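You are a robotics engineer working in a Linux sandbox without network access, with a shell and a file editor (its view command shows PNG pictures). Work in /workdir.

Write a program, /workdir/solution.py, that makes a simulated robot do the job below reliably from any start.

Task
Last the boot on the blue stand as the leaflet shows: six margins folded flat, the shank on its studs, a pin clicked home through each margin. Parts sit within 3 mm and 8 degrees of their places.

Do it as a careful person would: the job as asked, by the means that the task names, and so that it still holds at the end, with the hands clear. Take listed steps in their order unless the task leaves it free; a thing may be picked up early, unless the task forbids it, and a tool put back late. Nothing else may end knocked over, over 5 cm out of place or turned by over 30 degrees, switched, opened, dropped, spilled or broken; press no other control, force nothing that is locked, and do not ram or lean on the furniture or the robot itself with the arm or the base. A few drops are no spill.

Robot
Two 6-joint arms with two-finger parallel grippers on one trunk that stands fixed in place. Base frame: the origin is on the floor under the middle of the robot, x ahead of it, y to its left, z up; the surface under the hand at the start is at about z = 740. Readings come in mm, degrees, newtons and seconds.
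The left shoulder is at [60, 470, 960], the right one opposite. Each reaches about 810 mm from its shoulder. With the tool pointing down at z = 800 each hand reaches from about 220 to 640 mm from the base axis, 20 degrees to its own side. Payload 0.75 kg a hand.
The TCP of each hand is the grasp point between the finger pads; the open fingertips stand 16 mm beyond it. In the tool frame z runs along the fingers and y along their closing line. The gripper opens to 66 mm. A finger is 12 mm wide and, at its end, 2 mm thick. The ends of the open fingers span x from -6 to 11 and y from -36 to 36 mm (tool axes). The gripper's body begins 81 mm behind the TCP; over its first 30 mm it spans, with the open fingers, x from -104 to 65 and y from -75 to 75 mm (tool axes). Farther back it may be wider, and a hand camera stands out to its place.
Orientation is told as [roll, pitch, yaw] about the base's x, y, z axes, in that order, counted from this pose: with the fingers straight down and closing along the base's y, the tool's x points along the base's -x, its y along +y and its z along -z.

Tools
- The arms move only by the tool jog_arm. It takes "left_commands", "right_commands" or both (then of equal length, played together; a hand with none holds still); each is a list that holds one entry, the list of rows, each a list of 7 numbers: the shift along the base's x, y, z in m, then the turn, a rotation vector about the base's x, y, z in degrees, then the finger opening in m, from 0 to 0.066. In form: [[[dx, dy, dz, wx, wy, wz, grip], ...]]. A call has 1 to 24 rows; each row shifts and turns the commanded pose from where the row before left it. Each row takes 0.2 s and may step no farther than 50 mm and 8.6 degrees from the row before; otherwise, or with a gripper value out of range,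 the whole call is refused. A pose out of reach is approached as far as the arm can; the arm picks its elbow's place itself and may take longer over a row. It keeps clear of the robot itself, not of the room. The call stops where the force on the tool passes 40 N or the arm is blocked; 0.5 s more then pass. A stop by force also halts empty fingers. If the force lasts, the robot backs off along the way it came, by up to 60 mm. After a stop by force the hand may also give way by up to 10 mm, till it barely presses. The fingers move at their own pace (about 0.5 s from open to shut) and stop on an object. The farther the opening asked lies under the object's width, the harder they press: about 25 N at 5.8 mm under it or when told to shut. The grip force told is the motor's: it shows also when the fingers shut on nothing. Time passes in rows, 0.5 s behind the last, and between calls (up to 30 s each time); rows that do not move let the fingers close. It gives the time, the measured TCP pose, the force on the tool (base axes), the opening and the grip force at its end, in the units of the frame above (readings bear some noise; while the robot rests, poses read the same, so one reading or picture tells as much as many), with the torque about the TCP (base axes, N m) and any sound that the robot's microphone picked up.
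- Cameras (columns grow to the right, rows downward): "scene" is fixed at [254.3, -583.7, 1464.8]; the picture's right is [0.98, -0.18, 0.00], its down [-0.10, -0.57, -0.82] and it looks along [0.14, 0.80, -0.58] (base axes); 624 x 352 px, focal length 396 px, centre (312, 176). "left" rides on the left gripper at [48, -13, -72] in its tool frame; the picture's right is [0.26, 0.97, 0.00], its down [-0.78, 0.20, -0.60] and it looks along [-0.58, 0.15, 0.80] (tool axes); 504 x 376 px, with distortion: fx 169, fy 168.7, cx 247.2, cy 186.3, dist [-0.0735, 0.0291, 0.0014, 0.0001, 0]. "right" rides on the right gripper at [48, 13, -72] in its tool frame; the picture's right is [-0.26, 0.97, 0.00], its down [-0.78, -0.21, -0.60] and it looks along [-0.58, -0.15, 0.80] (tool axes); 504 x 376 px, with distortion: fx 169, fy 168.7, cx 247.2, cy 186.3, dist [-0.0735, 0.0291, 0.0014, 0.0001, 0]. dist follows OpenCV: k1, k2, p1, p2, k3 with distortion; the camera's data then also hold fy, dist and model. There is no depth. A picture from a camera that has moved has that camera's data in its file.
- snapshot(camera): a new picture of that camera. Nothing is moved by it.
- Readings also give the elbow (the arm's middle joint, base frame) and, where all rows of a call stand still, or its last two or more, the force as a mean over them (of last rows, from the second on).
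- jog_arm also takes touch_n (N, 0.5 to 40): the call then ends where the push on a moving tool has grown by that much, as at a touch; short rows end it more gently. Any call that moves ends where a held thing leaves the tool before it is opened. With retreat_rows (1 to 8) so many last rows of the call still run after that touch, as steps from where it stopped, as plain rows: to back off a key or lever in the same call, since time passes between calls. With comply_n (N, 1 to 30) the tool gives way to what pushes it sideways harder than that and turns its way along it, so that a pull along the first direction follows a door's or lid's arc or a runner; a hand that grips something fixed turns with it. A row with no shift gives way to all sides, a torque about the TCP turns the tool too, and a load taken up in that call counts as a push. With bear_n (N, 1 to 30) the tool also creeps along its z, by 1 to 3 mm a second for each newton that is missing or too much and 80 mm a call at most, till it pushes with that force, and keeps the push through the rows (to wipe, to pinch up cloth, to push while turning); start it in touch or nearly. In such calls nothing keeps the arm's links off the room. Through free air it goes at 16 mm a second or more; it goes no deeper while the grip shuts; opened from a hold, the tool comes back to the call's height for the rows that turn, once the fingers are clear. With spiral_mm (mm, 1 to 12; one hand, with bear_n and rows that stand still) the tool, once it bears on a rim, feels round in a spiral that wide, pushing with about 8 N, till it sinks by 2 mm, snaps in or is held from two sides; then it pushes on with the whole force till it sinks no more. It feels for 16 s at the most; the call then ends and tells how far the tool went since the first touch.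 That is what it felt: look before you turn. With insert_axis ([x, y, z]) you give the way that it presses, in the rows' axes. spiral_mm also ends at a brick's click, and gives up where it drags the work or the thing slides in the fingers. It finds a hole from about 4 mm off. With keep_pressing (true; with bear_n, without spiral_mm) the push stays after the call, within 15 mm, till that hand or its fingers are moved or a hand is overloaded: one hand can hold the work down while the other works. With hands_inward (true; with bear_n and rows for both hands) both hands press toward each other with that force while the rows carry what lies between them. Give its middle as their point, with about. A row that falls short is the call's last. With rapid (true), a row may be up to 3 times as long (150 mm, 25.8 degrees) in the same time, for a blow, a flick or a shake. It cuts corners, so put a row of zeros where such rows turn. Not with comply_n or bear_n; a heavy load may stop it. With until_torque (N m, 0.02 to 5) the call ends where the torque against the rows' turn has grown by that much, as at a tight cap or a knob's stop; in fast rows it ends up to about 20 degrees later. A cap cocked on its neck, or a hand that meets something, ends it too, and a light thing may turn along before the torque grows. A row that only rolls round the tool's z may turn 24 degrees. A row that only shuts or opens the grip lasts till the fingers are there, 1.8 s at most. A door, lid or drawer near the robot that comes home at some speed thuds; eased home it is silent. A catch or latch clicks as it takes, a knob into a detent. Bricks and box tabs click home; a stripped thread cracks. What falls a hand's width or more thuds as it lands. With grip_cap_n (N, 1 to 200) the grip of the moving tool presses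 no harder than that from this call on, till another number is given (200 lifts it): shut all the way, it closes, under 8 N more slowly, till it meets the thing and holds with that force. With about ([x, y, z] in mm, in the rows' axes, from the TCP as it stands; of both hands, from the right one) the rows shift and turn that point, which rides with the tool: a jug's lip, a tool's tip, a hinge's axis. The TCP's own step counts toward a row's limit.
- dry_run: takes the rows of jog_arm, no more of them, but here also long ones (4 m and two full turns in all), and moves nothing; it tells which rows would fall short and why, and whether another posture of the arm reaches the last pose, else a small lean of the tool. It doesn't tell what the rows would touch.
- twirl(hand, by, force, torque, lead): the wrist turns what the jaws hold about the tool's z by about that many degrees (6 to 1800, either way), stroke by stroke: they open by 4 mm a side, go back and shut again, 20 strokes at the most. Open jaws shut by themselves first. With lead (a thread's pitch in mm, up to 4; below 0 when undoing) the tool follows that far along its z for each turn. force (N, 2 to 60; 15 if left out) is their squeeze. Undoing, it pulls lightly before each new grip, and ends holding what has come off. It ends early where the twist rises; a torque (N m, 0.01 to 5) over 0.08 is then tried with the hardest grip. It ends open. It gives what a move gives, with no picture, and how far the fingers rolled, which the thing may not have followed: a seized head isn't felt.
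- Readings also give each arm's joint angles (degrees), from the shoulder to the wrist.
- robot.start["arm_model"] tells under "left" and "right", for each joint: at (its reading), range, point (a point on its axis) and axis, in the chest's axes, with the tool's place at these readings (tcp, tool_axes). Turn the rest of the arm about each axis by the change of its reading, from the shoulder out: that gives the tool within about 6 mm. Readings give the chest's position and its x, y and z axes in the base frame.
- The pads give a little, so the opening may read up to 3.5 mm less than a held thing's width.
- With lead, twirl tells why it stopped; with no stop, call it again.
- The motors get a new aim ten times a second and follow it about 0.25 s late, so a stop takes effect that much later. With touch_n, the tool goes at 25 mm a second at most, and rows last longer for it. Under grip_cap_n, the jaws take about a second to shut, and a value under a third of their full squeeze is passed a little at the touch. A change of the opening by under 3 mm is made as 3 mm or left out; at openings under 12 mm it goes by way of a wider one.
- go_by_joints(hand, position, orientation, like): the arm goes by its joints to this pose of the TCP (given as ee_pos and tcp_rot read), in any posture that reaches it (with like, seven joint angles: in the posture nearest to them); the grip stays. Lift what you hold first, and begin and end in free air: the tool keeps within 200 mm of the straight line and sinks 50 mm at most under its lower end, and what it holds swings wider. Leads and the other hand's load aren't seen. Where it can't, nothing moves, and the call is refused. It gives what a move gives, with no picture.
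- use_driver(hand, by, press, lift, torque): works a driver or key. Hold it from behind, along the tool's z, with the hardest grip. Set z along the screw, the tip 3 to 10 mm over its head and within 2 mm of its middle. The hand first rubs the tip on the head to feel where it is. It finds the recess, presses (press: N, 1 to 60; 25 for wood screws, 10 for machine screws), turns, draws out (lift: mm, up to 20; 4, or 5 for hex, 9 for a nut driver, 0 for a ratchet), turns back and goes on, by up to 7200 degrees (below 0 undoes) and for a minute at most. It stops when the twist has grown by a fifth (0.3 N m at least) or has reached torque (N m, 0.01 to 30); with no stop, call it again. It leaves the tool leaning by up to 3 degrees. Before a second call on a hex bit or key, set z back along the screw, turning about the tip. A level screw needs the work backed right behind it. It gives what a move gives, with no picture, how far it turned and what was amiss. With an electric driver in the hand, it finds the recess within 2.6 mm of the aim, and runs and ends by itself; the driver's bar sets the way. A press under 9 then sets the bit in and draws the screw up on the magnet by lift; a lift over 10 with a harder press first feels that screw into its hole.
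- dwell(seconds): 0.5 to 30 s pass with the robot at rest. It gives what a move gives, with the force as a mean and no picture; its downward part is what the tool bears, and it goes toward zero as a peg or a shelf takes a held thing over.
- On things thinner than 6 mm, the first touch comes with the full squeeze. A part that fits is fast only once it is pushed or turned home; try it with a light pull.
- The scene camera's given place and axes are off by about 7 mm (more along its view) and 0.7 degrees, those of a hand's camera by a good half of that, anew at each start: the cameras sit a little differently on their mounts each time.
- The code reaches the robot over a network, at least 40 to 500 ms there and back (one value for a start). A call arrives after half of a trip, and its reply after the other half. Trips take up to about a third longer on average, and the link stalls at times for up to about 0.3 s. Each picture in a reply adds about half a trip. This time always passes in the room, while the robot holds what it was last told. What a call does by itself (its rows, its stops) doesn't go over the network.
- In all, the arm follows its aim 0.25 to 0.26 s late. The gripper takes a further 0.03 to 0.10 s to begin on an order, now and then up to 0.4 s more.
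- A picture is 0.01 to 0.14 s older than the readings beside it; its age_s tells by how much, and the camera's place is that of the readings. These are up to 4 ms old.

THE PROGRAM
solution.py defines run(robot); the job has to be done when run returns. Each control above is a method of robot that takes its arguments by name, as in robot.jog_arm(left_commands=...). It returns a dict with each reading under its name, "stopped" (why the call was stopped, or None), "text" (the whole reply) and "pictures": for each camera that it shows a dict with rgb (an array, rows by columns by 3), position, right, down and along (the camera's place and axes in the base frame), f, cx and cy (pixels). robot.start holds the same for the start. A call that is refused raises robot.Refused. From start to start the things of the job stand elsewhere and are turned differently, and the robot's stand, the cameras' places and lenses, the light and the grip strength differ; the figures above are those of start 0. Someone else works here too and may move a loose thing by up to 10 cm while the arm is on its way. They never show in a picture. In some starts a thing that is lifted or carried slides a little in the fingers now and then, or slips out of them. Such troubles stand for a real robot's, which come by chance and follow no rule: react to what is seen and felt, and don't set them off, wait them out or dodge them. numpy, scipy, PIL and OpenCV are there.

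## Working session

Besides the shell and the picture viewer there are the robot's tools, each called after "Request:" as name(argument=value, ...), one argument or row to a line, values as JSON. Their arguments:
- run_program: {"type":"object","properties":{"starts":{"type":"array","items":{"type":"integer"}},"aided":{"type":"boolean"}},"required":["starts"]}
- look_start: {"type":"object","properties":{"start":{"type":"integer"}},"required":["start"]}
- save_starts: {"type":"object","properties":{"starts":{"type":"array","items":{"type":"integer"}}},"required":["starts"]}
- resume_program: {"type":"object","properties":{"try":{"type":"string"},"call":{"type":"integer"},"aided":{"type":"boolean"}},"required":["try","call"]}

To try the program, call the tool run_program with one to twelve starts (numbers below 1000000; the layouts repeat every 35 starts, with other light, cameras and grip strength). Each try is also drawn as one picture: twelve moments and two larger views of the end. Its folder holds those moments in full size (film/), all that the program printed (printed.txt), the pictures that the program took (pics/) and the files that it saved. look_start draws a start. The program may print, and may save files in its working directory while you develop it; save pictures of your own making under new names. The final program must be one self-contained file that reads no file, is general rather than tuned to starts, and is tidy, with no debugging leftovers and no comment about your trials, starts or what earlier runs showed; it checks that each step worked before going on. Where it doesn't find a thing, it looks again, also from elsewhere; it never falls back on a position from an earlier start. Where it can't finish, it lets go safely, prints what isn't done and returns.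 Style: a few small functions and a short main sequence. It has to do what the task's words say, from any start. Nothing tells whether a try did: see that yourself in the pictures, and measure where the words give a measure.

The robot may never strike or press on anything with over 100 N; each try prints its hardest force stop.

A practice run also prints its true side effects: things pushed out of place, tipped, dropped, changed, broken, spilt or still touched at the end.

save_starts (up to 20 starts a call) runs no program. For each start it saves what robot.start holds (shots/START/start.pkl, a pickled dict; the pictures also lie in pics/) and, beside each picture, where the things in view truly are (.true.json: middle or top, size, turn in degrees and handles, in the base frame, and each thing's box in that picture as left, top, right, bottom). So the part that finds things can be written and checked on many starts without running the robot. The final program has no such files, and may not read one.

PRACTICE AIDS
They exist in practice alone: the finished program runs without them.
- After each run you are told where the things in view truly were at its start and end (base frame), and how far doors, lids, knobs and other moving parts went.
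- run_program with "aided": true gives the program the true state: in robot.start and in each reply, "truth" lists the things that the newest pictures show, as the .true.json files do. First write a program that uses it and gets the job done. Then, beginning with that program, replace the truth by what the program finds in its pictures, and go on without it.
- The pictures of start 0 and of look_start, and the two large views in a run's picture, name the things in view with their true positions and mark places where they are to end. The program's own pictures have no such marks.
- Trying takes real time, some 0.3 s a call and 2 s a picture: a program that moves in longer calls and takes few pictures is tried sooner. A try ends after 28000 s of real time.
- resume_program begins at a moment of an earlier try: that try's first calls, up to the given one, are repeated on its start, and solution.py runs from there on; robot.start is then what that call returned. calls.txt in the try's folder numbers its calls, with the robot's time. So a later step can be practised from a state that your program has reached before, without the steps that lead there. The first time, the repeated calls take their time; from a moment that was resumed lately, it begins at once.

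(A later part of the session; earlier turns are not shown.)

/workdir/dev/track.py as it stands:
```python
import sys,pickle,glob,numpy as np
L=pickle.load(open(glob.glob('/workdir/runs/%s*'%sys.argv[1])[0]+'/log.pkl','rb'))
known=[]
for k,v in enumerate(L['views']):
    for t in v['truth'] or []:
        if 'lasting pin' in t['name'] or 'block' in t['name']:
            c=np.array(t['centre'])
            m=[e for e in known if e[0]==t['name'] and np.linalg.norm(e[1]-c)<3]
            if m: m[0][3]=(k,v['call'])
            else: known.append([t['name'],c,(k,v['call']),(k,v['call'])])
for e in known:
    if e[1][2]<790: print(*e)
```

```bash
cd /workdir && cat src/p1_arm.py && cat src/p5_find.py
```

```text
"""Last the boot: fold six margins, set the shank on its studs, click six pins home.

Lengths are in mm, angles in degrees, forces in N. The arms first calibrate themselves with
their hand cameras; everything is then looked at again just before it is touched.
"""
from collections import namedtuple
from copy import copy
from heapq import heappop, heappush
from itertools import combinations, product

import cv2
import numpy as np
from scipy import linalg, ndimage, optimize

RAD = np.pi / 180
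ORIGIN, UP = np.zeros(3), np.array([0, 0, 1.])
# Heights: of the table, of a pin in the block's tray, of the shank on its rails and of the insole.
TABLE, TRAY, RAILS, SOLE = 740., 752., 762., 916.


class Trouble(Exception):
    """A step did not come off."""


# ---------------------------------------------------------------- geometry

def rx(a):
    c, s = np.cos(a * RAD), np.sin(a * RAD)
    return np.array([[1, 0, 0], [0, c, -s], [0, s, c]])


def ry(a):
    c, s = np.cos(a * RAD), np.sin(a * RAD)
    return np.array([[c, 0, s], [0, 1, 0], [-s, 0, c]])


def rz(a):
    c, s = np.cos(a * RAD), np.sin(a * RAD)
    return np.array([[c, -s, 0], [s, c, 0], [0, 0, 1]])


def turn(vector):
    return cv2.Rodrigues(np.asarray(vector, float) * RAD)[0]


def rotvec(R):
    return cv2.Rodrigues(R)[0].ravel() / RAD


def norm(v):
    return np.linalg.norm(v, axis=-1)


def unit(v):
    return np.asarray(v, float) / norm(v)[..., None]


def bearing(v):
    return np.arctan2(v[1], v[0]) / RAD


def attitude(heading, tilt):
    """Tool axes with a level closing line; tilt > 0 leans the fingertips ahead, camera side low."""
    return rz(heading) @ ry(-tilt) @ np.diag([-1., 1., -1.])


class Pose(namedtuple('Pose', 'at axes')):
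    """A place and three axes (the columns). A part's first axis runs along it, a pin's to its point."""

    def __call__(self, local):
        return self.at + np.asarray(local, float) @ self.axes.T

    def __mul__(self, other):
        return Pose(self(other.at), self.axes @ other.axes)

    def inverse(self):
        return Pose(-self.at @ self.axes, self.axes.T)

    def moved(self, shift):
        return Pose(self.at + shift, self.axes)


# ---------------------------------------------------------------- the arms

SHOULDER = {'left': np.array([60, 470, 960.]), 'right': np.array([60, -470, 960.])}
UPPER, BEND, FORE, HAND = 305.94, 11.31, 300., 199.8
FLANGE = np.array([[0, 0, 1.], [0, 1, 0], [-1, 0, 0]])
LOW, HIGH = np.array([[-170, -100, 8, -160, 8, -168.], [170, 70, 150, 160, 120, 168.]])
SOFT = np.array([0.5, 0.26, 0.15, 1., 0.3, 1.])      # degrees that each joint gives per N m
TIP = np.array([3.4, 0, 16.])                        # middle of the fingers' ends, tool frame
TIP_EDGE = np.array([4.9, 0, 0])                     # from there to a fingertip's corner


def chain(shoulder, q):
    """The tool's pose, and a point and the direction of each joint's axis."""
    waist = rz(q[0])
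    forearm = waist @ ry(q[1] + q[2] - 90)
    rolled = forearm @ rx(q[3])
    axes = rolled @ ry(q[4]) @ rx(q[5]) @ FLANGE
    elbow = shoulder + UPPER * (waist @ ry(q[1] + BEND))[:, 2]
    wrist = elbow + FORE * forearm[:, 0]
    return (Pose(wrist + HAND * axes[:, 2], axes), np.array([shoulder, shoulder, elbow, wrist, wrist, wrist]),
            np.array([UP, waist[:, 1], waist[:, 1], forearm[:, 0], rolled[:, 1], axes[:, 2]]))


def jacobian(q, point=(0, 0, 0)):
    tool, places, axes = chain(ORIGIN, q)
    return np.vstack([np.cross(axes, tool(point) - places).T * RAD, axes.T])


def joints_for(shoulder, tool):
    """Joint angles for a tool pose; None if it is out of reach."""
    w = tool([0, 0, -HAND]) - shoulder
    d = norm(w)
    if not 120 < d < UPPER + FORE - 6:
        return None
    waist = bearing(w)
    upper = (np.arctan2(norm(w[:2]), w[2]) - np.arccos((UPPER**2 + d**2 - FORE**2) / (2 * UPPER * d))) / RAD - BEND
    elbow = np.arccos((d**2 - UPPER**2 - FORE**2) / (2 * UPPER * FORE)) / RAD + BEND
    M = (rz(waist) @ ry(upper + elbow - 90)).T @ tool.axes @ FLANGE.T
    q = np.array([waist, upper, elbow, bearing([-M[2, 0], M[1, 0]]),
                  np.arccos(np.clip(M[0, 0], -1, 1)) / RAD, bearing([M[0, 2], M[0, 1]])])
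    return q if (q > LOW).all() and (q < HIGH).all() else None


def slack(q):
    """How far each joint's aim lies from where it rests, and its play in friction to either side."""
    tool, places, _ = chain(ORIGIN, q)
    load = 9.81e-3 * norm((0.74 * places[2] + 1.21 * places[3] + 76 * tool.axes[:, 2])[:2])
    return (np.array([0, -0.05 - 0.13 * load, -0.1, 0, 0, 0]),
            np.array([0.13, 0.5 + 0.08 * load, 0.45, 0.17, 0.24, 0.13]))


def corner(tool):
    """The lower corner of the fingers' ends, tool frame."""
    return TIP - np.sign(tool.axes[2, 0]) * TIP_EDGE


def placed(point, at, axes):
    """The tool pose with these axes that has this point of the tool at that place."""
    return Pose(at - axes @ point, axes)


class Arm:
    """One arm. `error` is its calibration: joint offsets, the camera's shift and turn, the shoulder's shift."""

    def __init__(self, robot, side):
        self.robot, self.side = robot, side
        self.error, self.opening, self.way = np.zeros(15), 66., np.zeros(6)
        self.kind, self.held = None, None        # what it carries, and that part's pose in the tool frame
        self.clicks, self.greys = 0, []          # the clicks heard, the middle colours of its pictures
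        self.read(robot.start)
        self.aim = self.raw + slack(self.raw)[0]
        picture = robot.start['pictures'][side]
        U, _, V = np.linalg.svd(np.array([picture['right'], picture['down'], picture['along']]).T)
        self.mount = Pose(np.array([48.4, -12.6 if side == 'left' else 12.6, -72.4]), self.tool.axes.T @ U @ V)

    @property
    def q(self):
        return self.raw + self.error[:6]

    @property
    def shoulder(self):
        return SHOULDER[self.side] + self.error[12:]

    @property
    def tool(self):
        return chain(self.shoulder, self.q)[0]

    def read(self, reply):
        side = self.side
        q = np.delete(reply[side + '_joint angles'], 2) * ([-1, 1, 1, -1, 1, -1] if side == 'left' else 1)
        tool, J = chain(SHOULDER[side], q)[0], jacobian(q)
        roll, pitch, yaw = reply[side + '_tcp_rot']
        axes = rz(yaw) @ ry(pitch) @ rx(roll) @ attitude(0, 0)
        miss = np.r_[reply[side + '_ee_pos'] - tool.at, rotvec(axes @ tool.axes.T)]
        self.raw = q + np.linalg.solve(J.T @ J + np.eye(6), J.T @ miss)
        self.width = reply[side + '_gripper_width']
        text = reply.get('text', '')
        self.stopped = reply.get('stopped') or 'out of reach' in text
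        self.clicks += 'heard: snap' in text

    def send(self, aims, hold=0):
        """Lead the motors through these joint aims, then stand still for some rows."""
        rows, last = [], chain(ORIGIN, self.aim)[0]
        for aim in aims:
            tool = chain(ORIGIN, aim)[0]
            shift, spin = tool.at - last.at, rotvec(tool.axes @ last.axes.T)
            n = int(max(norm(shift) / 48, norm(spin) / 8.3)) + 1
            rows += [[*map(float, shift / n / 1000), *map(float, spin / n), self.opening / 1000]] * n
            last, self.aim = tool, aim
        rows += [[0.] * 6 + [self.opening / 1000]] * hold
        for first in range(0, len(rows), 24):
            self.read(self.robot.jog_arm(**{self.side + '_commands': [rows[first:first + 24]]}))
            if self.stopped:
                self.aim = self.raw.copy()
                return

    def follow(self, path, hold=0, touching=False):
        """Go through these joint angles, aiming ahead of each joint by its sag and friction."""
        before, reached, aim, aims = self.q, self.q, self.aim, []
        for q in path:
            sag, play = slack(q)
            moves = np.abs(q - reached) > 0.05
            self.way = np.where(moves, np.sign(q - reached), self.way)
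            reached = np.where(moves, q, reached)
            aim = np.where(moves, q - self.error[:6] + sag + self.way * play, aim)
            aims.append(aim)
        self.send(aims, hold)
        if not touching and not self.stopped:
            sag, play = slack(self.q)
            lead = self.aim - self.raw - sag
            usual = np.where(np.abs(self.q - before) > 0.15, self.way * play, lead.clip(-play, play))
            self.aim = self.aim - 0.7 * (lead - usual)

    def joints(self, tool):
        q = joints_for(self.shoulder, tool)
        if q is None:
            raise Trouble('the %s arm does not reach that far' % self.side)
        return q

    def glide(self, goal, step=6., touching=False):
        """Go to a tool pose along a straight line. A stretched arm's friction may stop it on the way."""
        for _ in range(3):
            start = self.tool.at
            n = int(norm(goal.at - start) / step) + 1
            self.follow([self.joints(Pose(start + (goal.at - start) * k / n, goal.axes)) for k in range(1, n + 1)],
                        touching=touching)
            if touching or not self.stopped:
                return
        raise Trouble('the %s hand is held up' % self.side)

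    def nudge(self, point, at, touching=False):
        """Bring a point of the tool a few mm on, sparing the stiff joints a change of direction."""
        J, miss = jacobian(self.q, point)[:3], at - self.tool(point)
        ease = np.array([1, 0.15, 0.5, 1.5, 2, 0.3])
        for _ in range(2):
            step = ease * (J.T @ np.linalg.solve(J @ np.diag(ease) @ J.T + 0.02 * np.eye(3), miss))
            ease = ease * np.where(step * self.way < 0, [0.6, 0.05, 0.2, 0.7, 0.6, 1], 1)
        self.follow([self.q + step], touching=touching)

    def settle(self, goal, point=TIP, within=0.5):
        """Bring a point of the tool to where it is in the goal pose, in free air. Asks less with each try."""
        q, stops = self.joints(goal), 0
        for count in range(10):
            miss, askew = norm(goal(point) - self.tool(point)), norm(rotvec(goal.axes @ self.tool.axes.T))
            if miss > 4 or askew > 1.6:
                self.follow([q])
            elif miss > within + 0.025 * count ** 2:
                self.nudge(point, goal(point))
            else:
                return
            stops += bool(self.stopped)
            if stops > 1:
                raise Trouble('the %s hand is held up' % self.side)

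    def press(self, force, point, ahead=0.5):
        """Push with a point of the tool, and go on by `ahead` if what it touches gives way."""
        J = jacobian(self.q, point)
        sag, play = slack(self.q)
        step = np.linalg.solve(J.T @ J + 1e-3 * np.eye(6), J[:3].T @ unit(force))
        self.way = np.sign(step)
        aim = self.raw + sag + (step / 0.03).clip(-1, 1) * play + step * ahead + SOFT * (J[:3].T @ force) / RAD / 1000
        self.send([(self.aim + aim) / 2, aim], hold=1)

    def touch(self, point, force=6.):
        """Let a point of the tool sink till it rests on something. Gives its height there."""
        for _ in range(6):
            height = self.tool(point)[2]
            self.press(-force * UP, point, ahead=1.)
            if height - self.tool(point)[2] < 0.4:
                break
        return self.tool(point)[2]

    def relax(self):
        self.send([self.raw + slack(self.raw)[0]], hold=1)

    def rise(self, height=30):
        """Ease off and go straight up."""
        self.relax()
        self.glide(self.tool.moved(height * UP), step=min(12, height / 2))

    def grip(self, opening):
        if opening != self.opening:
            self.opening = float(opening)
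            self.send([], hold=3)

    def snap(self):
        return View(self, self.robot.snapshot(camera=self.side)['pictures'][self.side])


# ---------------------------------------------------------------- finding the parts

# Places on the table, told from the boot, with the hand's heading and tilt for a wide look at them.
OVERVIEWS = {'left': [(100, -90, -80, 20), (-120, 80, -40, 0), (-120, -60, -10, 0), (-130, -200, -70, 0), (20, -300, -40, 20),
                      (-60, -370, -10, 20)],
             'right': [(-110, -380, 10, 0), (40, -340, 40, 15), (-100, -220, 70, 10), (90, -200, 70, 30)]}
RIMS = np.array([[x, 5.7 * np.cos(a * RAD), 5.7 * np.sin(a * RAD)] for x in (-9.6, 9.6) for a in range(0, 360, 15)])
SPOKES = np.array([rz(a)[:2, 0] for a in range(0, 360, 20)]).T


def overviews(arm, room):
    swing = np.sin(np.array([1.3, 2.2, 4.1]) * room.rounds)
    for x, y, heading, tilt in OVERVIEWS[arm.side]:
        target = room.boot([x + 30 * swing[0], y + 50 * swing[1], TABLE - SOLE])
        yield look(arm, room, target, 290, held_like(heading + 25 * swing[2], tilt), 35)


def loose_pins(room, views):
    """The places of the pins that are in no hole of the boot, the surest first."""
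    def loose(at):
        x, y, _ = room.boot.inverse()(at)
        return -240 < x < 240 and -560 < y < 260 and all(norm(at - room.boot(DOTS[k] + 13 * UP)) > 10 for k in room.pinned)
    return [at for at in triangulate(views) if loose(at)][:6 - len(room.pinned)]


def blob_at(view, point, within):
    """The red patch nearest to the line of sight to a pin, in a list of one or none."""
    camera = view.camera()

    def miss(blob):
        return norm(np.cross(point - camera.at, unit(camera.axes @ blob.ray)))
    return sorted((blob for blob in red_blobs(view) if miss(blob) < within and pin_sized(blob, point)), key=miss)[:1]


def outline_miss(blob, pin):
    """How a patch differs from the outline of this pin's head: by a shift at a depth of 1, and in shape, in pixels."""
    miss = (blob.outline @ SPOKES).max(0) - (blob.view.flat(pin(RIMS)) @ SPOKES).max(0)
    shift = SPOKES @ miss * 2 / len(miss)
    return shift, (miss - shift @ SPOKES - 0.9 * miss.mean()) * blob.view.lens[0, 0]


def in_tray(pin):
    """Whether a pin lies in the block's tray, whose wall hides its lower side and leaves the fingers little room."""
    return -1 < pin.at[2] - TRAY < 6 and abs(pin.axes[2, 0]) < 0.3


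def fit_pin(blobs, at):
    """The pose of the pin's head that fits these patches best, and how many pixels it misses their shape by."""
    def pose(x):
        return Pose(x[:3], rz(x[3]) @ ry(x[4]))

    def misses(x):
        shifts, shapes = zip(*(outline_miss(blob, pose(x)) for blob in blobs))
        return np.r_[np.ravel(shapes), np.ravel(shifts) * 250, (x[:3] - at) / 20, np.sin(2 * x[4] * RAD) * 2]
    fit = min((optimize.least_squares(misses, np.r_[at, start], loss='soft_l1', f_scale=0.5, x_scale=[1, 1, 1, 5, 5], ftol=1e-4,
                                      max_nfev=30) for start in ((0, 0), (45, 0), (90, 0), (135, 0), (0, 85))), key=lambda fit: fit.cost)
    pin = pose(fit.x)
    if in_tray(pin):
        pin = pose(np.r_[fit.x[:2], TRAY, fit.x[3], 0])
    elif abs(pin.axes[2, 0]) < 0.15:
        pin = pose(np.r_[fit.x[:4], 0])
    return pin, np.abs(fit.fun[:len(blobs) * SPOKES.shape[1]]).mean()


def shaft(view, pin):
    """How plainly a thin bright or dark line stands out from the head along its first axis."""
    sight = unit(pin.at - view.camera().at)
    away = pin.axes[:, 0] @ sight
    hidden = 11.5 + 6 * max(away, 0) / np.sqrt(1.001 - away ** 2)
    if hidden > 17 or away < -0.75:
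        return 0.
    line = pin(np.outer(np.linspace(hidden, 19, 8), [1, 0, 0]))
    strip = view.colours(line + np.arange(-4, 4.1, 0.5)[:, None, None] * unit(np.cross(pin.axes[:, 0], sight)))
    shade = np.log(strip.mean((1, 2)) + 20)
    steps_up = np.array([shade[5:-5] - shade[:-10], shade[5:-5] - shade[10:]])
    return max(0., steps_up.min(0).max(), (-steps_up).min(0).max())


def spot_pin(view, pin, axes):
    """The pin's pose as this one picture corrects it, along the first two of these axes."""
    plane = Pose(pin.at, axes)
    eye, rims = plane.inverse()(view.camera().at), (plane.inverse() * pin)(RIMS)
    shadow = (rims + (rims - eye) * rims[:, 2:] / (eye[2] - rims[:, 2:]))[:, 1::-1]
    pattern = cv2.fillConvexPoly(np.zeros((241, 241), np.float32), cv2.convexHull(np.int32(4 * shadow + 120.5)), 1)
    pattern -= cv2.blur(pattern, (21, 21))
    colours = view.colours(plane(level_grid(ORIGIN, (38, 38), 0.25)))
    red = (redness(colours) / (colours[..., 0] + 20)).clip(0, 0.6)
    _, score, _, (column, row) = cv2.minMaxLoc(cv2.matchTemplate(red, pattern, cv2.TM_CCORR))
    if score < 0.03 * np.abs(pattern).sum() or min(row, column, 64 - row, 64 - column) < 2:
        raise Trouble('the pin is not where it was')
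    return Pose(plane([row / 4 - 8, column / 4 - 8, 0]), pin.axes)


def nearer_arm(room, at):
    """The arm that gets the easier close look at a place; the left one if there is little in it."""
    return min(room.arms, key=lambda arm: viewpoint(arm, room, at, 115, from_above(at, []), 15)[0] + 2 * (arm is room.right))


def locate_pin(room, at):
    """Look at a pin from near till its pose is plain, and which end is its point."""
    arm, views, blobs = nearer_arm(room, at), [], []
    for _ in range(5):
        views.append(look(arm, room, at, 115, from_above(at, views), 15))
        blobs += blob_at(views[-1], at, 12)
        if len(views) - len(blobs) > 1:
            break
        if len(blobs) > 1:
            pin, miss = fit_pin(blobs, at)
            ways = [pin, pin * Pose(ORIGIN, rz(180))]
            ahead, behind = (sum(shaft(blob.view, way) for blob in blobs) + 0.2 * (way.axes[2, 0] < -0.8) for way in ways)
            if miss < 1 and abs(ahead - behind) > 0.12 / (len(blobs) - 1) + 0.3 * min(ahead, behind):
                return ways[int(behind > ahead)]
    raise Trouble('a pin is not plain to see')


def edge_field(views, plane, half, cell):
    """The edges that these pictures show on a plane (strength by cos and sin of twice their angle), and the tint."""
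    grid, total, weights = plane(level_grid(ORIGIN, half, cell)), 0, 1e-12
    for view in views:
        image = np.sqrt(view.colours(grid))
        slope = ((cv2.Sobel(image, -1, 0, 1) + 1j * cv2.Sobel(image, -1, 1, 0)) ** 2).sum(2) / (8 * cell) ** 2
        edge = slope / (np.abs(slope) + 0.25 * np.sqrt(np.abs(slope)) + 1e-9)
        lit = cv2.blur(image.max(2), (int(20 / cell) | 1,) * 2).clip(0, 10)
        weight = (lit ** 6 / norm(grid - view.camera().at) ** 3)[..., None]
        total = total + weight * np.dstack([edge.real, edge.imag, np.ptp(image, axis=2) / (image.max(2) + 1)])
        weights = weights + weight
    return np.float32(total / (weights + 0.002))


def shank_score(field, cell):
    """How plainly a shank shows at each cell of an edge field, lying along its rows' direction."""
    def mean(layer, x, y, length, width):
        blurred = cv2.blur(layer, (int(width / cell) | 1, int(length / cell) | 1))
        return cv2.warpAffine(blurred, np.float32([[1, 0, -y / cell], [0, 1, -x / cell]]), blurred.shape[::-1])
    crosswise, tint = field
    sides = [-mean(crosswise, x, y, 40, 0) for x in (-22, 22) for y in (-6.5, 6.5)]
    caps = [mean(crosswise, x, 0, 0, 7) for x in (-47.6, 47.6)]
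    holes = [mean(crosswise, x, 0, 0, 2) for x in (-35.6, -31.4, 31.4, 35.6)]
    beyond = [-mean(crosswise, x, y, 8, 0) for x in (-55, 55) for y in (-6.5, 6.5)]
    score = np.mean(sides, 0) + np.min(sides, 0) + np.mean(caps, 0) + np.mean(holes, 0) - np.mean(beyond, 0).clip(0)
    return score * (1 - 3 * mean(tint, 0, 0, 84, 8)).clip(0)


def best_shank(views, plane, reach, cell, rises=(0,), spins=(0,)):
    """The score and the pose of the likeliest shank within reach of a plane's middle, at these heights and turns."""
    half, options = cell * np.ceil((norm(np.array(reach)) + 64) / cell), []
    places = level_grid(ORIGIN, (half, half), cell)
    for rise in rises:
        field = edge_field(views, plane.moved(rise * UP), (half, half), cell)
        for spin in spins:
            spun = places @ rz(spin).T
            turned = cv2.remap(field, *np.float32((spun[..., 1::-1] + half) / cell).transpose(2, 0, 1), cv2.INTER_LINEAR)
            score = shank_score((turned[..., :2] @ np.float32(rz(2 * spin)[:2, 0]), turned[..., 2]), cell)
            score *= (np.abs(spun[..., :2]) <= reach).all(2)
            options.append((score.max(), plane.moved(rise * UP) * Pose(spun.reshape(-1, 3)[score.argmax()], rz(spin))))
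    return max(options, key=lambda option: option[0])


def spot_shank(view, shank, axes):
    """The shank's pose as this one picture corrects it. In the fingers it may show too faintly for that."""
    score, seen = best_shank([view], Pose(shank.at, axes), (9, 4), 0.5)
    if score < 0.6 and not view.arm.held:
        raise Trouble('the shank is not where it was')
    return seen if score > 1.2 else shank


def locate_shank(room, shank):
    """Look at the shank from near, for its exact pose."""
    arm, views = nearer_arm(room, shank.at), []
    for _ in range(2):
        views.append(look(arm, room, shank.at, 125, from_above(shank.at, views), 15))
    _, shank = best_shank(views, shank, (15, 15), 1., range(-4, 5, 2), range(-12, 13, 2))
    score, shank = best_shank(views, shank, (3, 3), 0.5, range(-2, 3), np.arange(-2, 2.1, 0.5))
    if score < 1.1:
        raise Trouble('the shank is not plain to see')
    return shank


def boot_views(room):
    for heading, tilt in ((-80, 5), (-10, 10), (-45, 35)):
        yield look(room.left, room, room.boot([0, 5, 0]), 140, held_like(heading, tilt), 15)


def survey(room, views):
    """Note where the loose pins lie, and the shank unless it is seated: on its rails, the table or the sole."""
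    room.pins = loose_pins(room, views)
    if not room.seated:
        places = [([0, -130, RAILS - SOLE], (200, 330)), ([0, -130, TABLE + 2 - SOLE], (200, 360)), ([0, 0, 5], (30, 70))]
        score, room.shank = max((best_shank(views, Pose(room.boot(at), np.eye(3)), reach, 2., spins=range(-177, 0, 6))
                                 for at, reach in places), key=lambda option: option[0])
        if score > 0.7 and abs(room.shank.at[2] - RAILS) < 1:
            room.block = room.shank


def look_round(room):
    """Survey the table anew, from other places than the last time."""
    survey(room, [*boot_views(room), *overviews(room.left, room), *overviews(room.right, room)])
```

```bash
cd /workdir && python dev/track.py 034_start157 | cut -c1-200 | tail -40; ls runs/034_start157 runs/034_start157/film; cat dev/sh.py dev/off.py dev/r13.py dev/sum.sh; cat src/t2.py
```

```text
red lasting pin [356. 180. 746.] (0, 3) (57, 338)
red lasting pin [ 496. -178.  746.] (0, 3) (70, 444)
red lasting pin [509. -59. 752.] (0, 3) (93, 552)
red lasting pin [492.  10. 764.] (0, 3) (93, 552)
red lasting pin [ 467. -123.  746.] (0, 3) (62, 376)
pin block [498. -20. 750.] (1, 5) (93, 552)
red lasting pin [583.  60. 746.] (11, 25) (31, 138)
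red lasting pin [579.  17. 746.] (32, 212) (225, 1012)
red lasting pin [363. -14. 746.] (63, 399) (73, 474)
red lasting pin [284. 222. 728.] (95, 632) (103, 648)
pin block [309. 201. 750.] (95, 632) (225, 1012)
red lasting pin [529. -94. 746.] (96, 634) (110, 666)
red lasting pin [401.  63. 746.] (111, 693) (113, 699)
runs/034_start157:
calls.txt
film
film.png
log.pkl
pics
printed.txt
solution.py

runs/034_start157/film:
00_0s.png
01_57s.png
02_117s.png
03_166s.png
04_262s.png
05_416s.png
06_649s.png
07_851s.png
08_1054s.png
09_1235s.png
10_1526s.png
11_1877s.png
from off import *
L,arms,V=load(sys.argv[1])
sheet([tag(V[int(k)]) for k in sys.argv[2:]],3 if len(sys.argv)>6 else 2,scale=1 if len(sys.argv)>6 else 1.4)
# offline helpers: rebuild views from a try's log
import sys,pickle,glob; sys.path.insert(0,'/workdir/src')
from lib import *
import lib
np.set_printoptions(precision=2, suppress=True, linewidth=190)
class FakeArm:
    def __init__(s,side,mount,error): s.side,s.mount,s.error=side,Pose(*mount),np.r_[error,np.zeros(15-len(error))]; s.raw=np.zeros(6); s.greys=[]
def load(run,final=True):
    if not run.startswith('runs'): run=glob.glob('/workdir/runs/%s*'%run)[0]
    L=pickle.load(open(run+'/log.pkl','rb')); arms={}; V=[]
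    for k,v in enumerate(L['views']):
        a=arms.setdefault(v['side'],FakeArm(v['side'],v['mount'],L['errors'][v['side']])); a.raw=v['raw']
        p=dict(v['pic']); p['rgb']=cv2.imdecode(p['rgb'],1); w=View(a,p); w.k=k; w.log=v; V.append(w)
    return L,arms,V
def sheet(ims,cols,out='/workdir/v/a.png',scale=1):
    ims=[cv2.resize(np.clip(i,0,255).astype(np.uint8),None,fx=scale,fy=scale,interpolation=cv2.INTER_CUBIC if scale>1 else cv2.INTER_AREA) for i in ims]
    h=max(i.shape[0] for i in ims); w=max(i.shape[1] for i in ims); M=np.zeros((-(-len(ims)//cols)*h,cols*w,3),np.uint8)
    for k,i in enumerate(ims): M[k//cols*h:k//cols*h+i.shape[0],k%cols*w:k%cols*w+i.shape[1]]=i
    cv2.imwrite(out,M[...,::-1])
def tag(v,t=None):
    im=v.rgb.clip(0,255).astype(np.uint8); cv2.putText(im,str(v.k if t is None else t),(4,22),0,.7,(255,255,0),2); return im
from dry import *
C={17:(509,-59,78),19:(510,22,105),23:(505,9,98),27:(444,-95,92),9:(420,64,-105),28:(456,11,-118)}
def tray(n):
    room,P=ghost(n); x,y,a=C[n]; p=Pose(np.array([x,y,752.]),rz(a))*Pose(np.array([-6.,0,0]),np.eye(3))
    room.pins=[p.at]; room.pinned=[3,4,5]; return room,p
if __name__=='__main__':
  for n in C:
    room,p=tray(n); l=room.block.inverse()(p.at)
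    O=sorted([o for o in grip_options(room,PIN,p) if o[0]<120],key=lambda o:o[0])
    f=lambda o:'%s %s s%.2f %.0f'%(o[1].side[0],att(o[2]),abs(p.axes[:,0]@o[2].axes[:,1]),o[0])
    print(n,p.at.round(),'local',l.round(),'ax %.0f'%bearing(room.block.axes.T@p.axes[:,0]))
    print('   all',[f(o) for o in O[:6]])
    print('   end',[f(o) for o in O if abs(p.axes[:,0]@o[2].axes[:,1])>0.9][:10])
#!/bin/sh
# compact digest of tries
for r in /workdir/runs/$1*; do echo "== $r"; grep '^\[' $r/printed.txt | grep 'TROUBLE\|TEXT\|cost\|_sinks False\|shank_sinks\|DONE\|END\|NOT\|press_on\|miss' | grep -v 'heard: snap' | sed 's/ (the readings are.*//; s/, approached as far as the arm can//' | cut -c1-150; done
def traced(name, show):
    f = globals()[name]
    @functools.wraps(f)
    def g(*a, **k):
        try: r = f(*a, **k)
        except Trouble as e:
            if not hasattr(e, 'told'): note('  TROUBLE in', name, e)
            e.told = 1; raise
        t = show(r, *a, **k)
        if t is not None: note(name, t)
        return r
    globals()[name] = g; return g
def ps(p): return '%s y%.0f e%.0f' % (p.at.round(1), bearing(p.axes[:, 0]), np.arcsin(np.clip(p.axes[2, 0], -1, 1)) / RAD)
def truth(word, at):
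    T = [t for t in STATE['truth'] or [] if word in t['name']]
    if not T: return ''
    t = min(T, key=lambda t: norm(t['centre'] - at)); return 'TRUE %s y%s t%s' % (t['centre'], t['yaw'], t['tilt'])
def att(t): return 'h%.0f t%.0f' % (bearing(np.cross(t.axes[:, 1], UP)), np.arcsin(np.clip(-t.axes[2, 0], -1, 1)) / RAD)
def vk(): return 'v%d' % (len(LOG['views']) - 1)
traced('calibrate', lambda r, room: '%s %s boot %s' % (room.left.error, room.right.error, ps(room.boot)))
traced('survey', lambda r, room, views: '%s shank %s pins %s' % (vk(), ps(room.shank), np.array(room.pins).round().tolist()))
traced('fold', lambda r, room, k: None if r else '%d NOT LOW' % k)
traced('covered', lambda r, room, v, k: None if r else '%d NOT COVERED' % k)
traced('fold_side', lambda r, room, m: '%s %s' % (vk(), [t['now'] for t in STATE['truth'] or [] if 'now' in t]))
traced('fit_pin', lambda r, blobs, at: None if r[1] < 0.7 else 'miss %.2f %s' % (r[1], ps(r[0])))
_bs = best_shank
def best_shank(views, *a, **k):
    r = _bs(views, *a, **k); note('  best_shank', len(views), '%.2f' % r[0], ps(r[1])); return r
_sh = shaft
def shaft(v, p): r = _sh(v, p); STATE.setdefault('sh', []).append(round(float(r), 2)); return r
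def pop(k): return STATE.pop(k, None)
traced('locate_pin', lambda r, room, at: '%s %s shaft %s %s' % (vk(), ps(r), pop('sh'), truth('lasting pin', r.at)))
traced('locate_shank', lambda r, room, s: '%s %s %s' % (vk(), ps(r), truth('shank', r.at)))
traced('spot_pin', lambda r, v, p, ax: '%s by %s %s' % (vk(), ((r.at - p.at) @ p.axes).round(1), '' if not v.arm.held else 'at %s %s' % (r(np.array([6., 0, 0])).round(1), truth('lasting pin', r.at))))
traced('spot_shank', lambda r, v, p, ax: '%s by %s' % (vk(), ((r.at - p.at) @ p.axes).round(1)))
PIN = PIN._replace(spot=spot_pin); SHANK = SHANK._replace(spot=spot_shank, locate=locate_shank)
traced('take', lambda r, arm, room, kind, part, tool: 'NOT HELD %s %s' % (arm.side, att(tool)) if not r else '%s %s w%.1f held %s a%.0f %s' % (arm.side, att(tool), arm.width, arm.held.at.round(1), lean(arm.held), truth(kind.name.replace('pin', 'lasting pin'), arm.tool.at)))
traced('lay_down', lambda r, arm, room: '%s %s %s' % (arm.side, att(arm.tool), ps(r)))
traced('cheapest', lambda r, o, t: None if r[0] < 12 else 'cost %.1f (%s)' % (r[0], t))
traced('press_on', lambda r, room, at, f: str(r) + ' '.join('%d:%.1f' % (f, y - at[2]) for f, y in pop('pr') or []))
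traced('studs_show', lambda r, room, v: 'v%d %s' % (v.k, r))
traced('shank_sinks', lambda r, arm, p, z: '%s %.1f at %s' % (r, arm.tool(p)[2] - z, (arm.tool(p) - ROOM[0].boot(SEAT))[:2].round(1)))
_press, _touch = Arm.press, Arm.touch
def press(s, force, point, ahead=0.5): _press(s, force, point, ahead); STATE.setdefault('pr', []).append((round(float(-force[2])), s.tool(point)[2]))
def touch(s, point, force=6.):
    pop('pr'); r = _touch(s, point, force); note('  touch', s.side, [round(float(z), 1) for _, z in pop('pr')]); return r
Arm.press, Arm.touch = press, touch
_ps = pin_sinks
def pin_sinks(arm, p, z):
    pop('pr'); h = ROOM[0].boot(DOTS[next_hole(ROOM[0])]); a = arm.tool(p) - h; r = _ps(arm, p, z); note('  depth', round(float(arm.tool(arm.held(PIN.ends[1]))[2] - z), 1))
    note('pin_sinks', r, att(arm.tool), 'from', a[:2].round(1), 'to', (arm.tool(p) - h)[:2].round(1), ' '.join('%d:%.1f' % (f, y - z) for f, y in pop('pr'))); return r
traced('rake', lambda r, room, pin: str(pin.round()))
for n in ('set_pin', 'rake_in', 'set_shank', 'look_round', 'free_hands'): traced(n, lambda *a, **k: None)
ROOM = []
_room = Room.__init__
def room_init(s, robot): _room(s, robot); ROOM.append(s)
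Room.__init__ = room_init
_tri = triangulate
def triangulate(views):
    r = _tri(views)
    if len(ROOM[0].pinned) == 6: note('final', np.array([ROOM[0].boot.inverse()(p) for p in r if p[2] > 900]).round(1).tolist())
    return r
_run = run
def main(robot):
    _run(robot); room = ROOM[0]; LOG['boot'] = tuple(room.boot)
    note('DONE' if len(room.pinned) == 6 else 'NOT DONE')
run = guard(main)
traced('hold_block', lambda r, arm, room, pin: '%s %s at %s F %s' % (arm.side, att(arm.tool), arm.tool(TIP).round(1), STATE['force']))
traced('pull_out', lambda r, arm, room, pin: '%s %s' % (ps(r), ' '.join('%d:%.1f' % (-f, y - pin.at[2]) for f, y in pop('pr') or [])))
```

View /workdir/runs/034_start157/film.png

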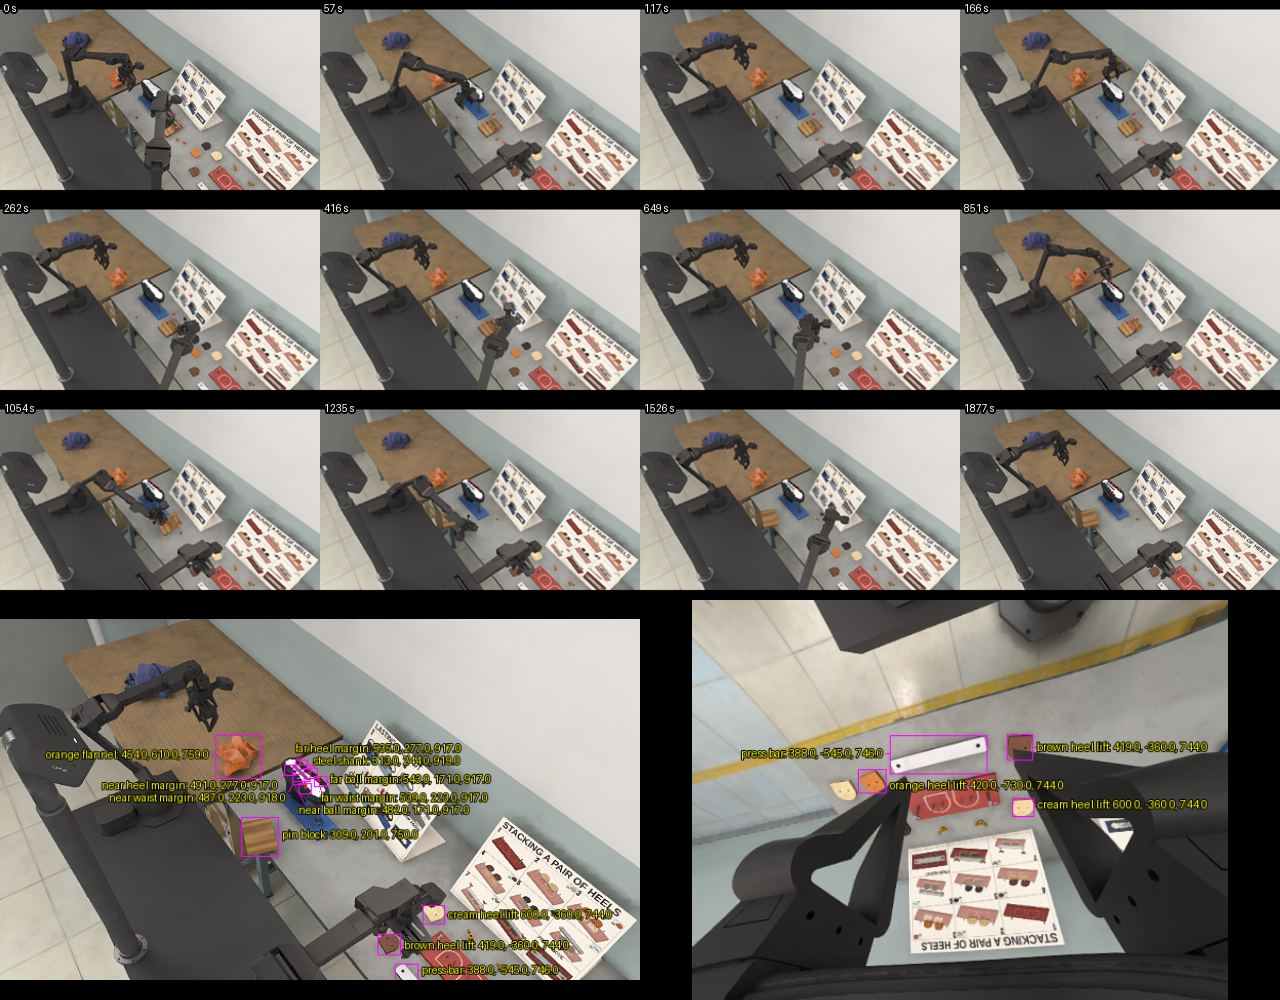

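```bash
cd /workdir && grep -n '^\[\(5[4-9][0-9]\|6[0-3][0-9]\) ' runs/034_start157/printed.txt | cut -c1-260; sed -n '590,632p' runs/034_start157/calls.txt | cut -c1-260; cat src/dbg.py
```

```text
97:[543 939s] survey v90 shank [539.1 -16.8 762. ] y-93 e0 pins [[489.0, 12.0, 769.0], [505.0, -62.0, 755.0], [578.0, 12.0, 746.0]]
98:[550 964s] locate_pin v92 [489.1  12.8 770.6] y156 e-90 shaft [0.0, 0.12, 0.0, 0.04] TRUE [491.0, 11.0, 764.0] y173.0 t0
99:[552 967s] spot_pin v93 by [0.  0.3 1.2] 
100:[573 991s]   touch right [760.2, 760.1]
101:[574 992s] hold_block right h100 t55 at [480.5 -40.5 763.5] F [-3.0, -0.4, 27.3]
102:[595 1048s] pull_out [487.8  13.5 784.8] y80 e-88 -24:-11.2 10:0.2 11:1.5 11:2.3 12:3.4 12:4.7 13:6.9 14:8.6 14:10.2 15:12.8
103:[596 1049s] take left h-9 t45 w10.4 held [ 0.2 -0.   9.9] a45 TRUE [491.0, 11.0, 764.0] y173.0 t0
104:[603 1068s] spot_pin v94 by [-0.   0.5  0. ] at [474.9 164.7 951.7] TRUE [478.0, 155.0, 952.0] y87.0 t23
105:[604 1069s] TEXT ['stopped in row 1 (left hand): the held thing left the tool; the commanded pose is now the measured one']
106:[615 1079s]   TROUBLE in set_pin the pin is held up over its place
108:[620 1090s] TEXT ['heard: thud']
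109:[625 1096s]   touch left [743.8, 743.7]
110:[628 1100s] lay_down left h-159 t-38 [394.7  61.5 746. ] y20 e0
590 1034.8 s jog_arm
591 1039.4 s jog_arm
592 1040.6 s jog_arm
593 1045.2 s jog_arm
594 1046.3 s jog_arm
595 1047.5 s jog_arm
596 1048.9 s jog_arm
597 1054.1 s jog_arm
598 1060.1 s jog_arm
599 1063.3 s jog_arm
600 1064.7 s jog_arm
601 1066.1 s jog_arm
602 1067.6 s jog_arm
603 1067.6 s snapshot
604 1068.7 s jog_arm
605 1070.8 s jog_arm
606 1071.6 s jog_arm
607 1072.4 s jog_arm
608 1073.2 s jog_arm
609 1074.0 s jog_arm
610 1074.8 s jog_arm
611 1075.5 s jog_arm
612 1076.3 s jog_arm
613 1077.1 s jog_arm
614 1077.9 s jog_arm
615 1078.8 s jog_arm
616 1079.7 s jog_arm
617 1081.5 s jog_arm
618 1082.5 s jog_arm
619 1084.3 s jog_arm
620 1090.2 s jog_arm
621 1091.4 s jog_arm
622 1092.8 s jog_arm
623 1094.0 s jog_arm
624 1095.2 s jog_arm
625 1096.4 s jog_arm
626 1097.3 s jog_arm
627 1098.7 s jog_arm
628 1100.1 s jog_arm
629 1105.6 s jog_arm
630 1108.2 s jog_arm
631 1112.2 s jog_arm
632 1112.3 s snapshot
# ---- development harness (not part of the final program)
import pickle, time, signal, traceback, functools
np.set_printoptions(precision=2, suppress=True, linewidth=190)
LOG = dict(views=[], moves=[], notes=[], start=None)
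STATE = dict(truth=None, clock=0., calls=0, t0=time.time(), arms={})
def note(*a): print('[%d %.0fs]' % (STATE['calls'], STATE['clock']), *a)
class Spy:
    def __init__(s, robot): s.r = robot; s.start = robot.start; s.Refused = robot.Refused
    def jog_arm(s, **kw):
        r = s.r.jog_arm(**kw); STATE['calls'] += 1; STATE['clock'] = r['clock']; side = list(kw)[0].split('_')[0]
        extra = [k for k in r['text'].split('\n') if k.split(':')[0].split('_')[0].split(' ')[0] not in ('clock', 'left', 'right', 'chest', 'stops') or 'short' in k]
        if extra: note('TEXT', str(extra)[:260])
        STATE['force'] = r[side + '_wrist_force']; STATE['reply'] = r
        return r
    def snapshot(s, camera):
        r = s.r.snapshot(camera=camera); STATE['calls'] += 1; STATE['truth'] = r.get('truth'); STATE['pic'] = r['pictures'][camera]; return r
_read, _snap, _init = Arm.read, Arm.snap, Arm.__init__
def init(s, robot, side): _init(s, robot, side); STATE['arms'][side] = s
def read(s, r):
    _read(s, r)
    if hasattr(s, 'aim'): LOG['moves'].append(dict(side=s.side, call=STATE['calls'], aim=s.aim.copy(), raw=s.raw.copy(), error=s.error.copy(), force=np.array(r[s.side + '_wrist_force']), torque=np.array(r[s.side + '_wrist_torque']), width=s.width, opening=s.opening, way=s.way.copy()))
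def snap(s):
    v = _snap(s); import sys; v.k = len(LOG['views']); f = sys._getframe(1)
    pic = dict(STATE['pic']); pic['rgb'] = cv2.imencode('.png', np.ascontiguousarray(pic['rgb']))[1]
    LOG['views'].append(dict(side=s.side, call=STATE['calls'], raw=s.raw.copy(), error=s.error.copy(), mount=tuple(s.mount), pic=pic, truth=STATE['truth'], width=s.width, by=f.f_code.co_name + '<' + f.f_back.f_code.co_name))
    return v
Arm.read, Arm.snap, Arm.__init__ = read, snap, init
def guard(main):
    def run(robot):
        def bang(*a): raise KeyboardInterrupt('watchdog')
        signal.signal(signal.SIGALRM, bang); signal.alarm(3000)
        LOG['start'] = robot.start.get('truth')
        try: main(Spy(robot))
        except BaseException: print(traceback.format_exc())
        note('END real %.0f s, cpu %.0f s, %d pictures' % (time.time() - STATE['t0'], time.process_time(), len(LOG['views'])))
        LOG['errors'] = {k: a.error for k, a in STATE['arms'].items()}
        pickle.dump(LOG, open('log.pkl', 'wb')); print(' ' * 1900)
    return run
```

```bash
cd /workdir/dev && python sh.py 034_start157 91 92 93 94
```

```text
(no output)
```

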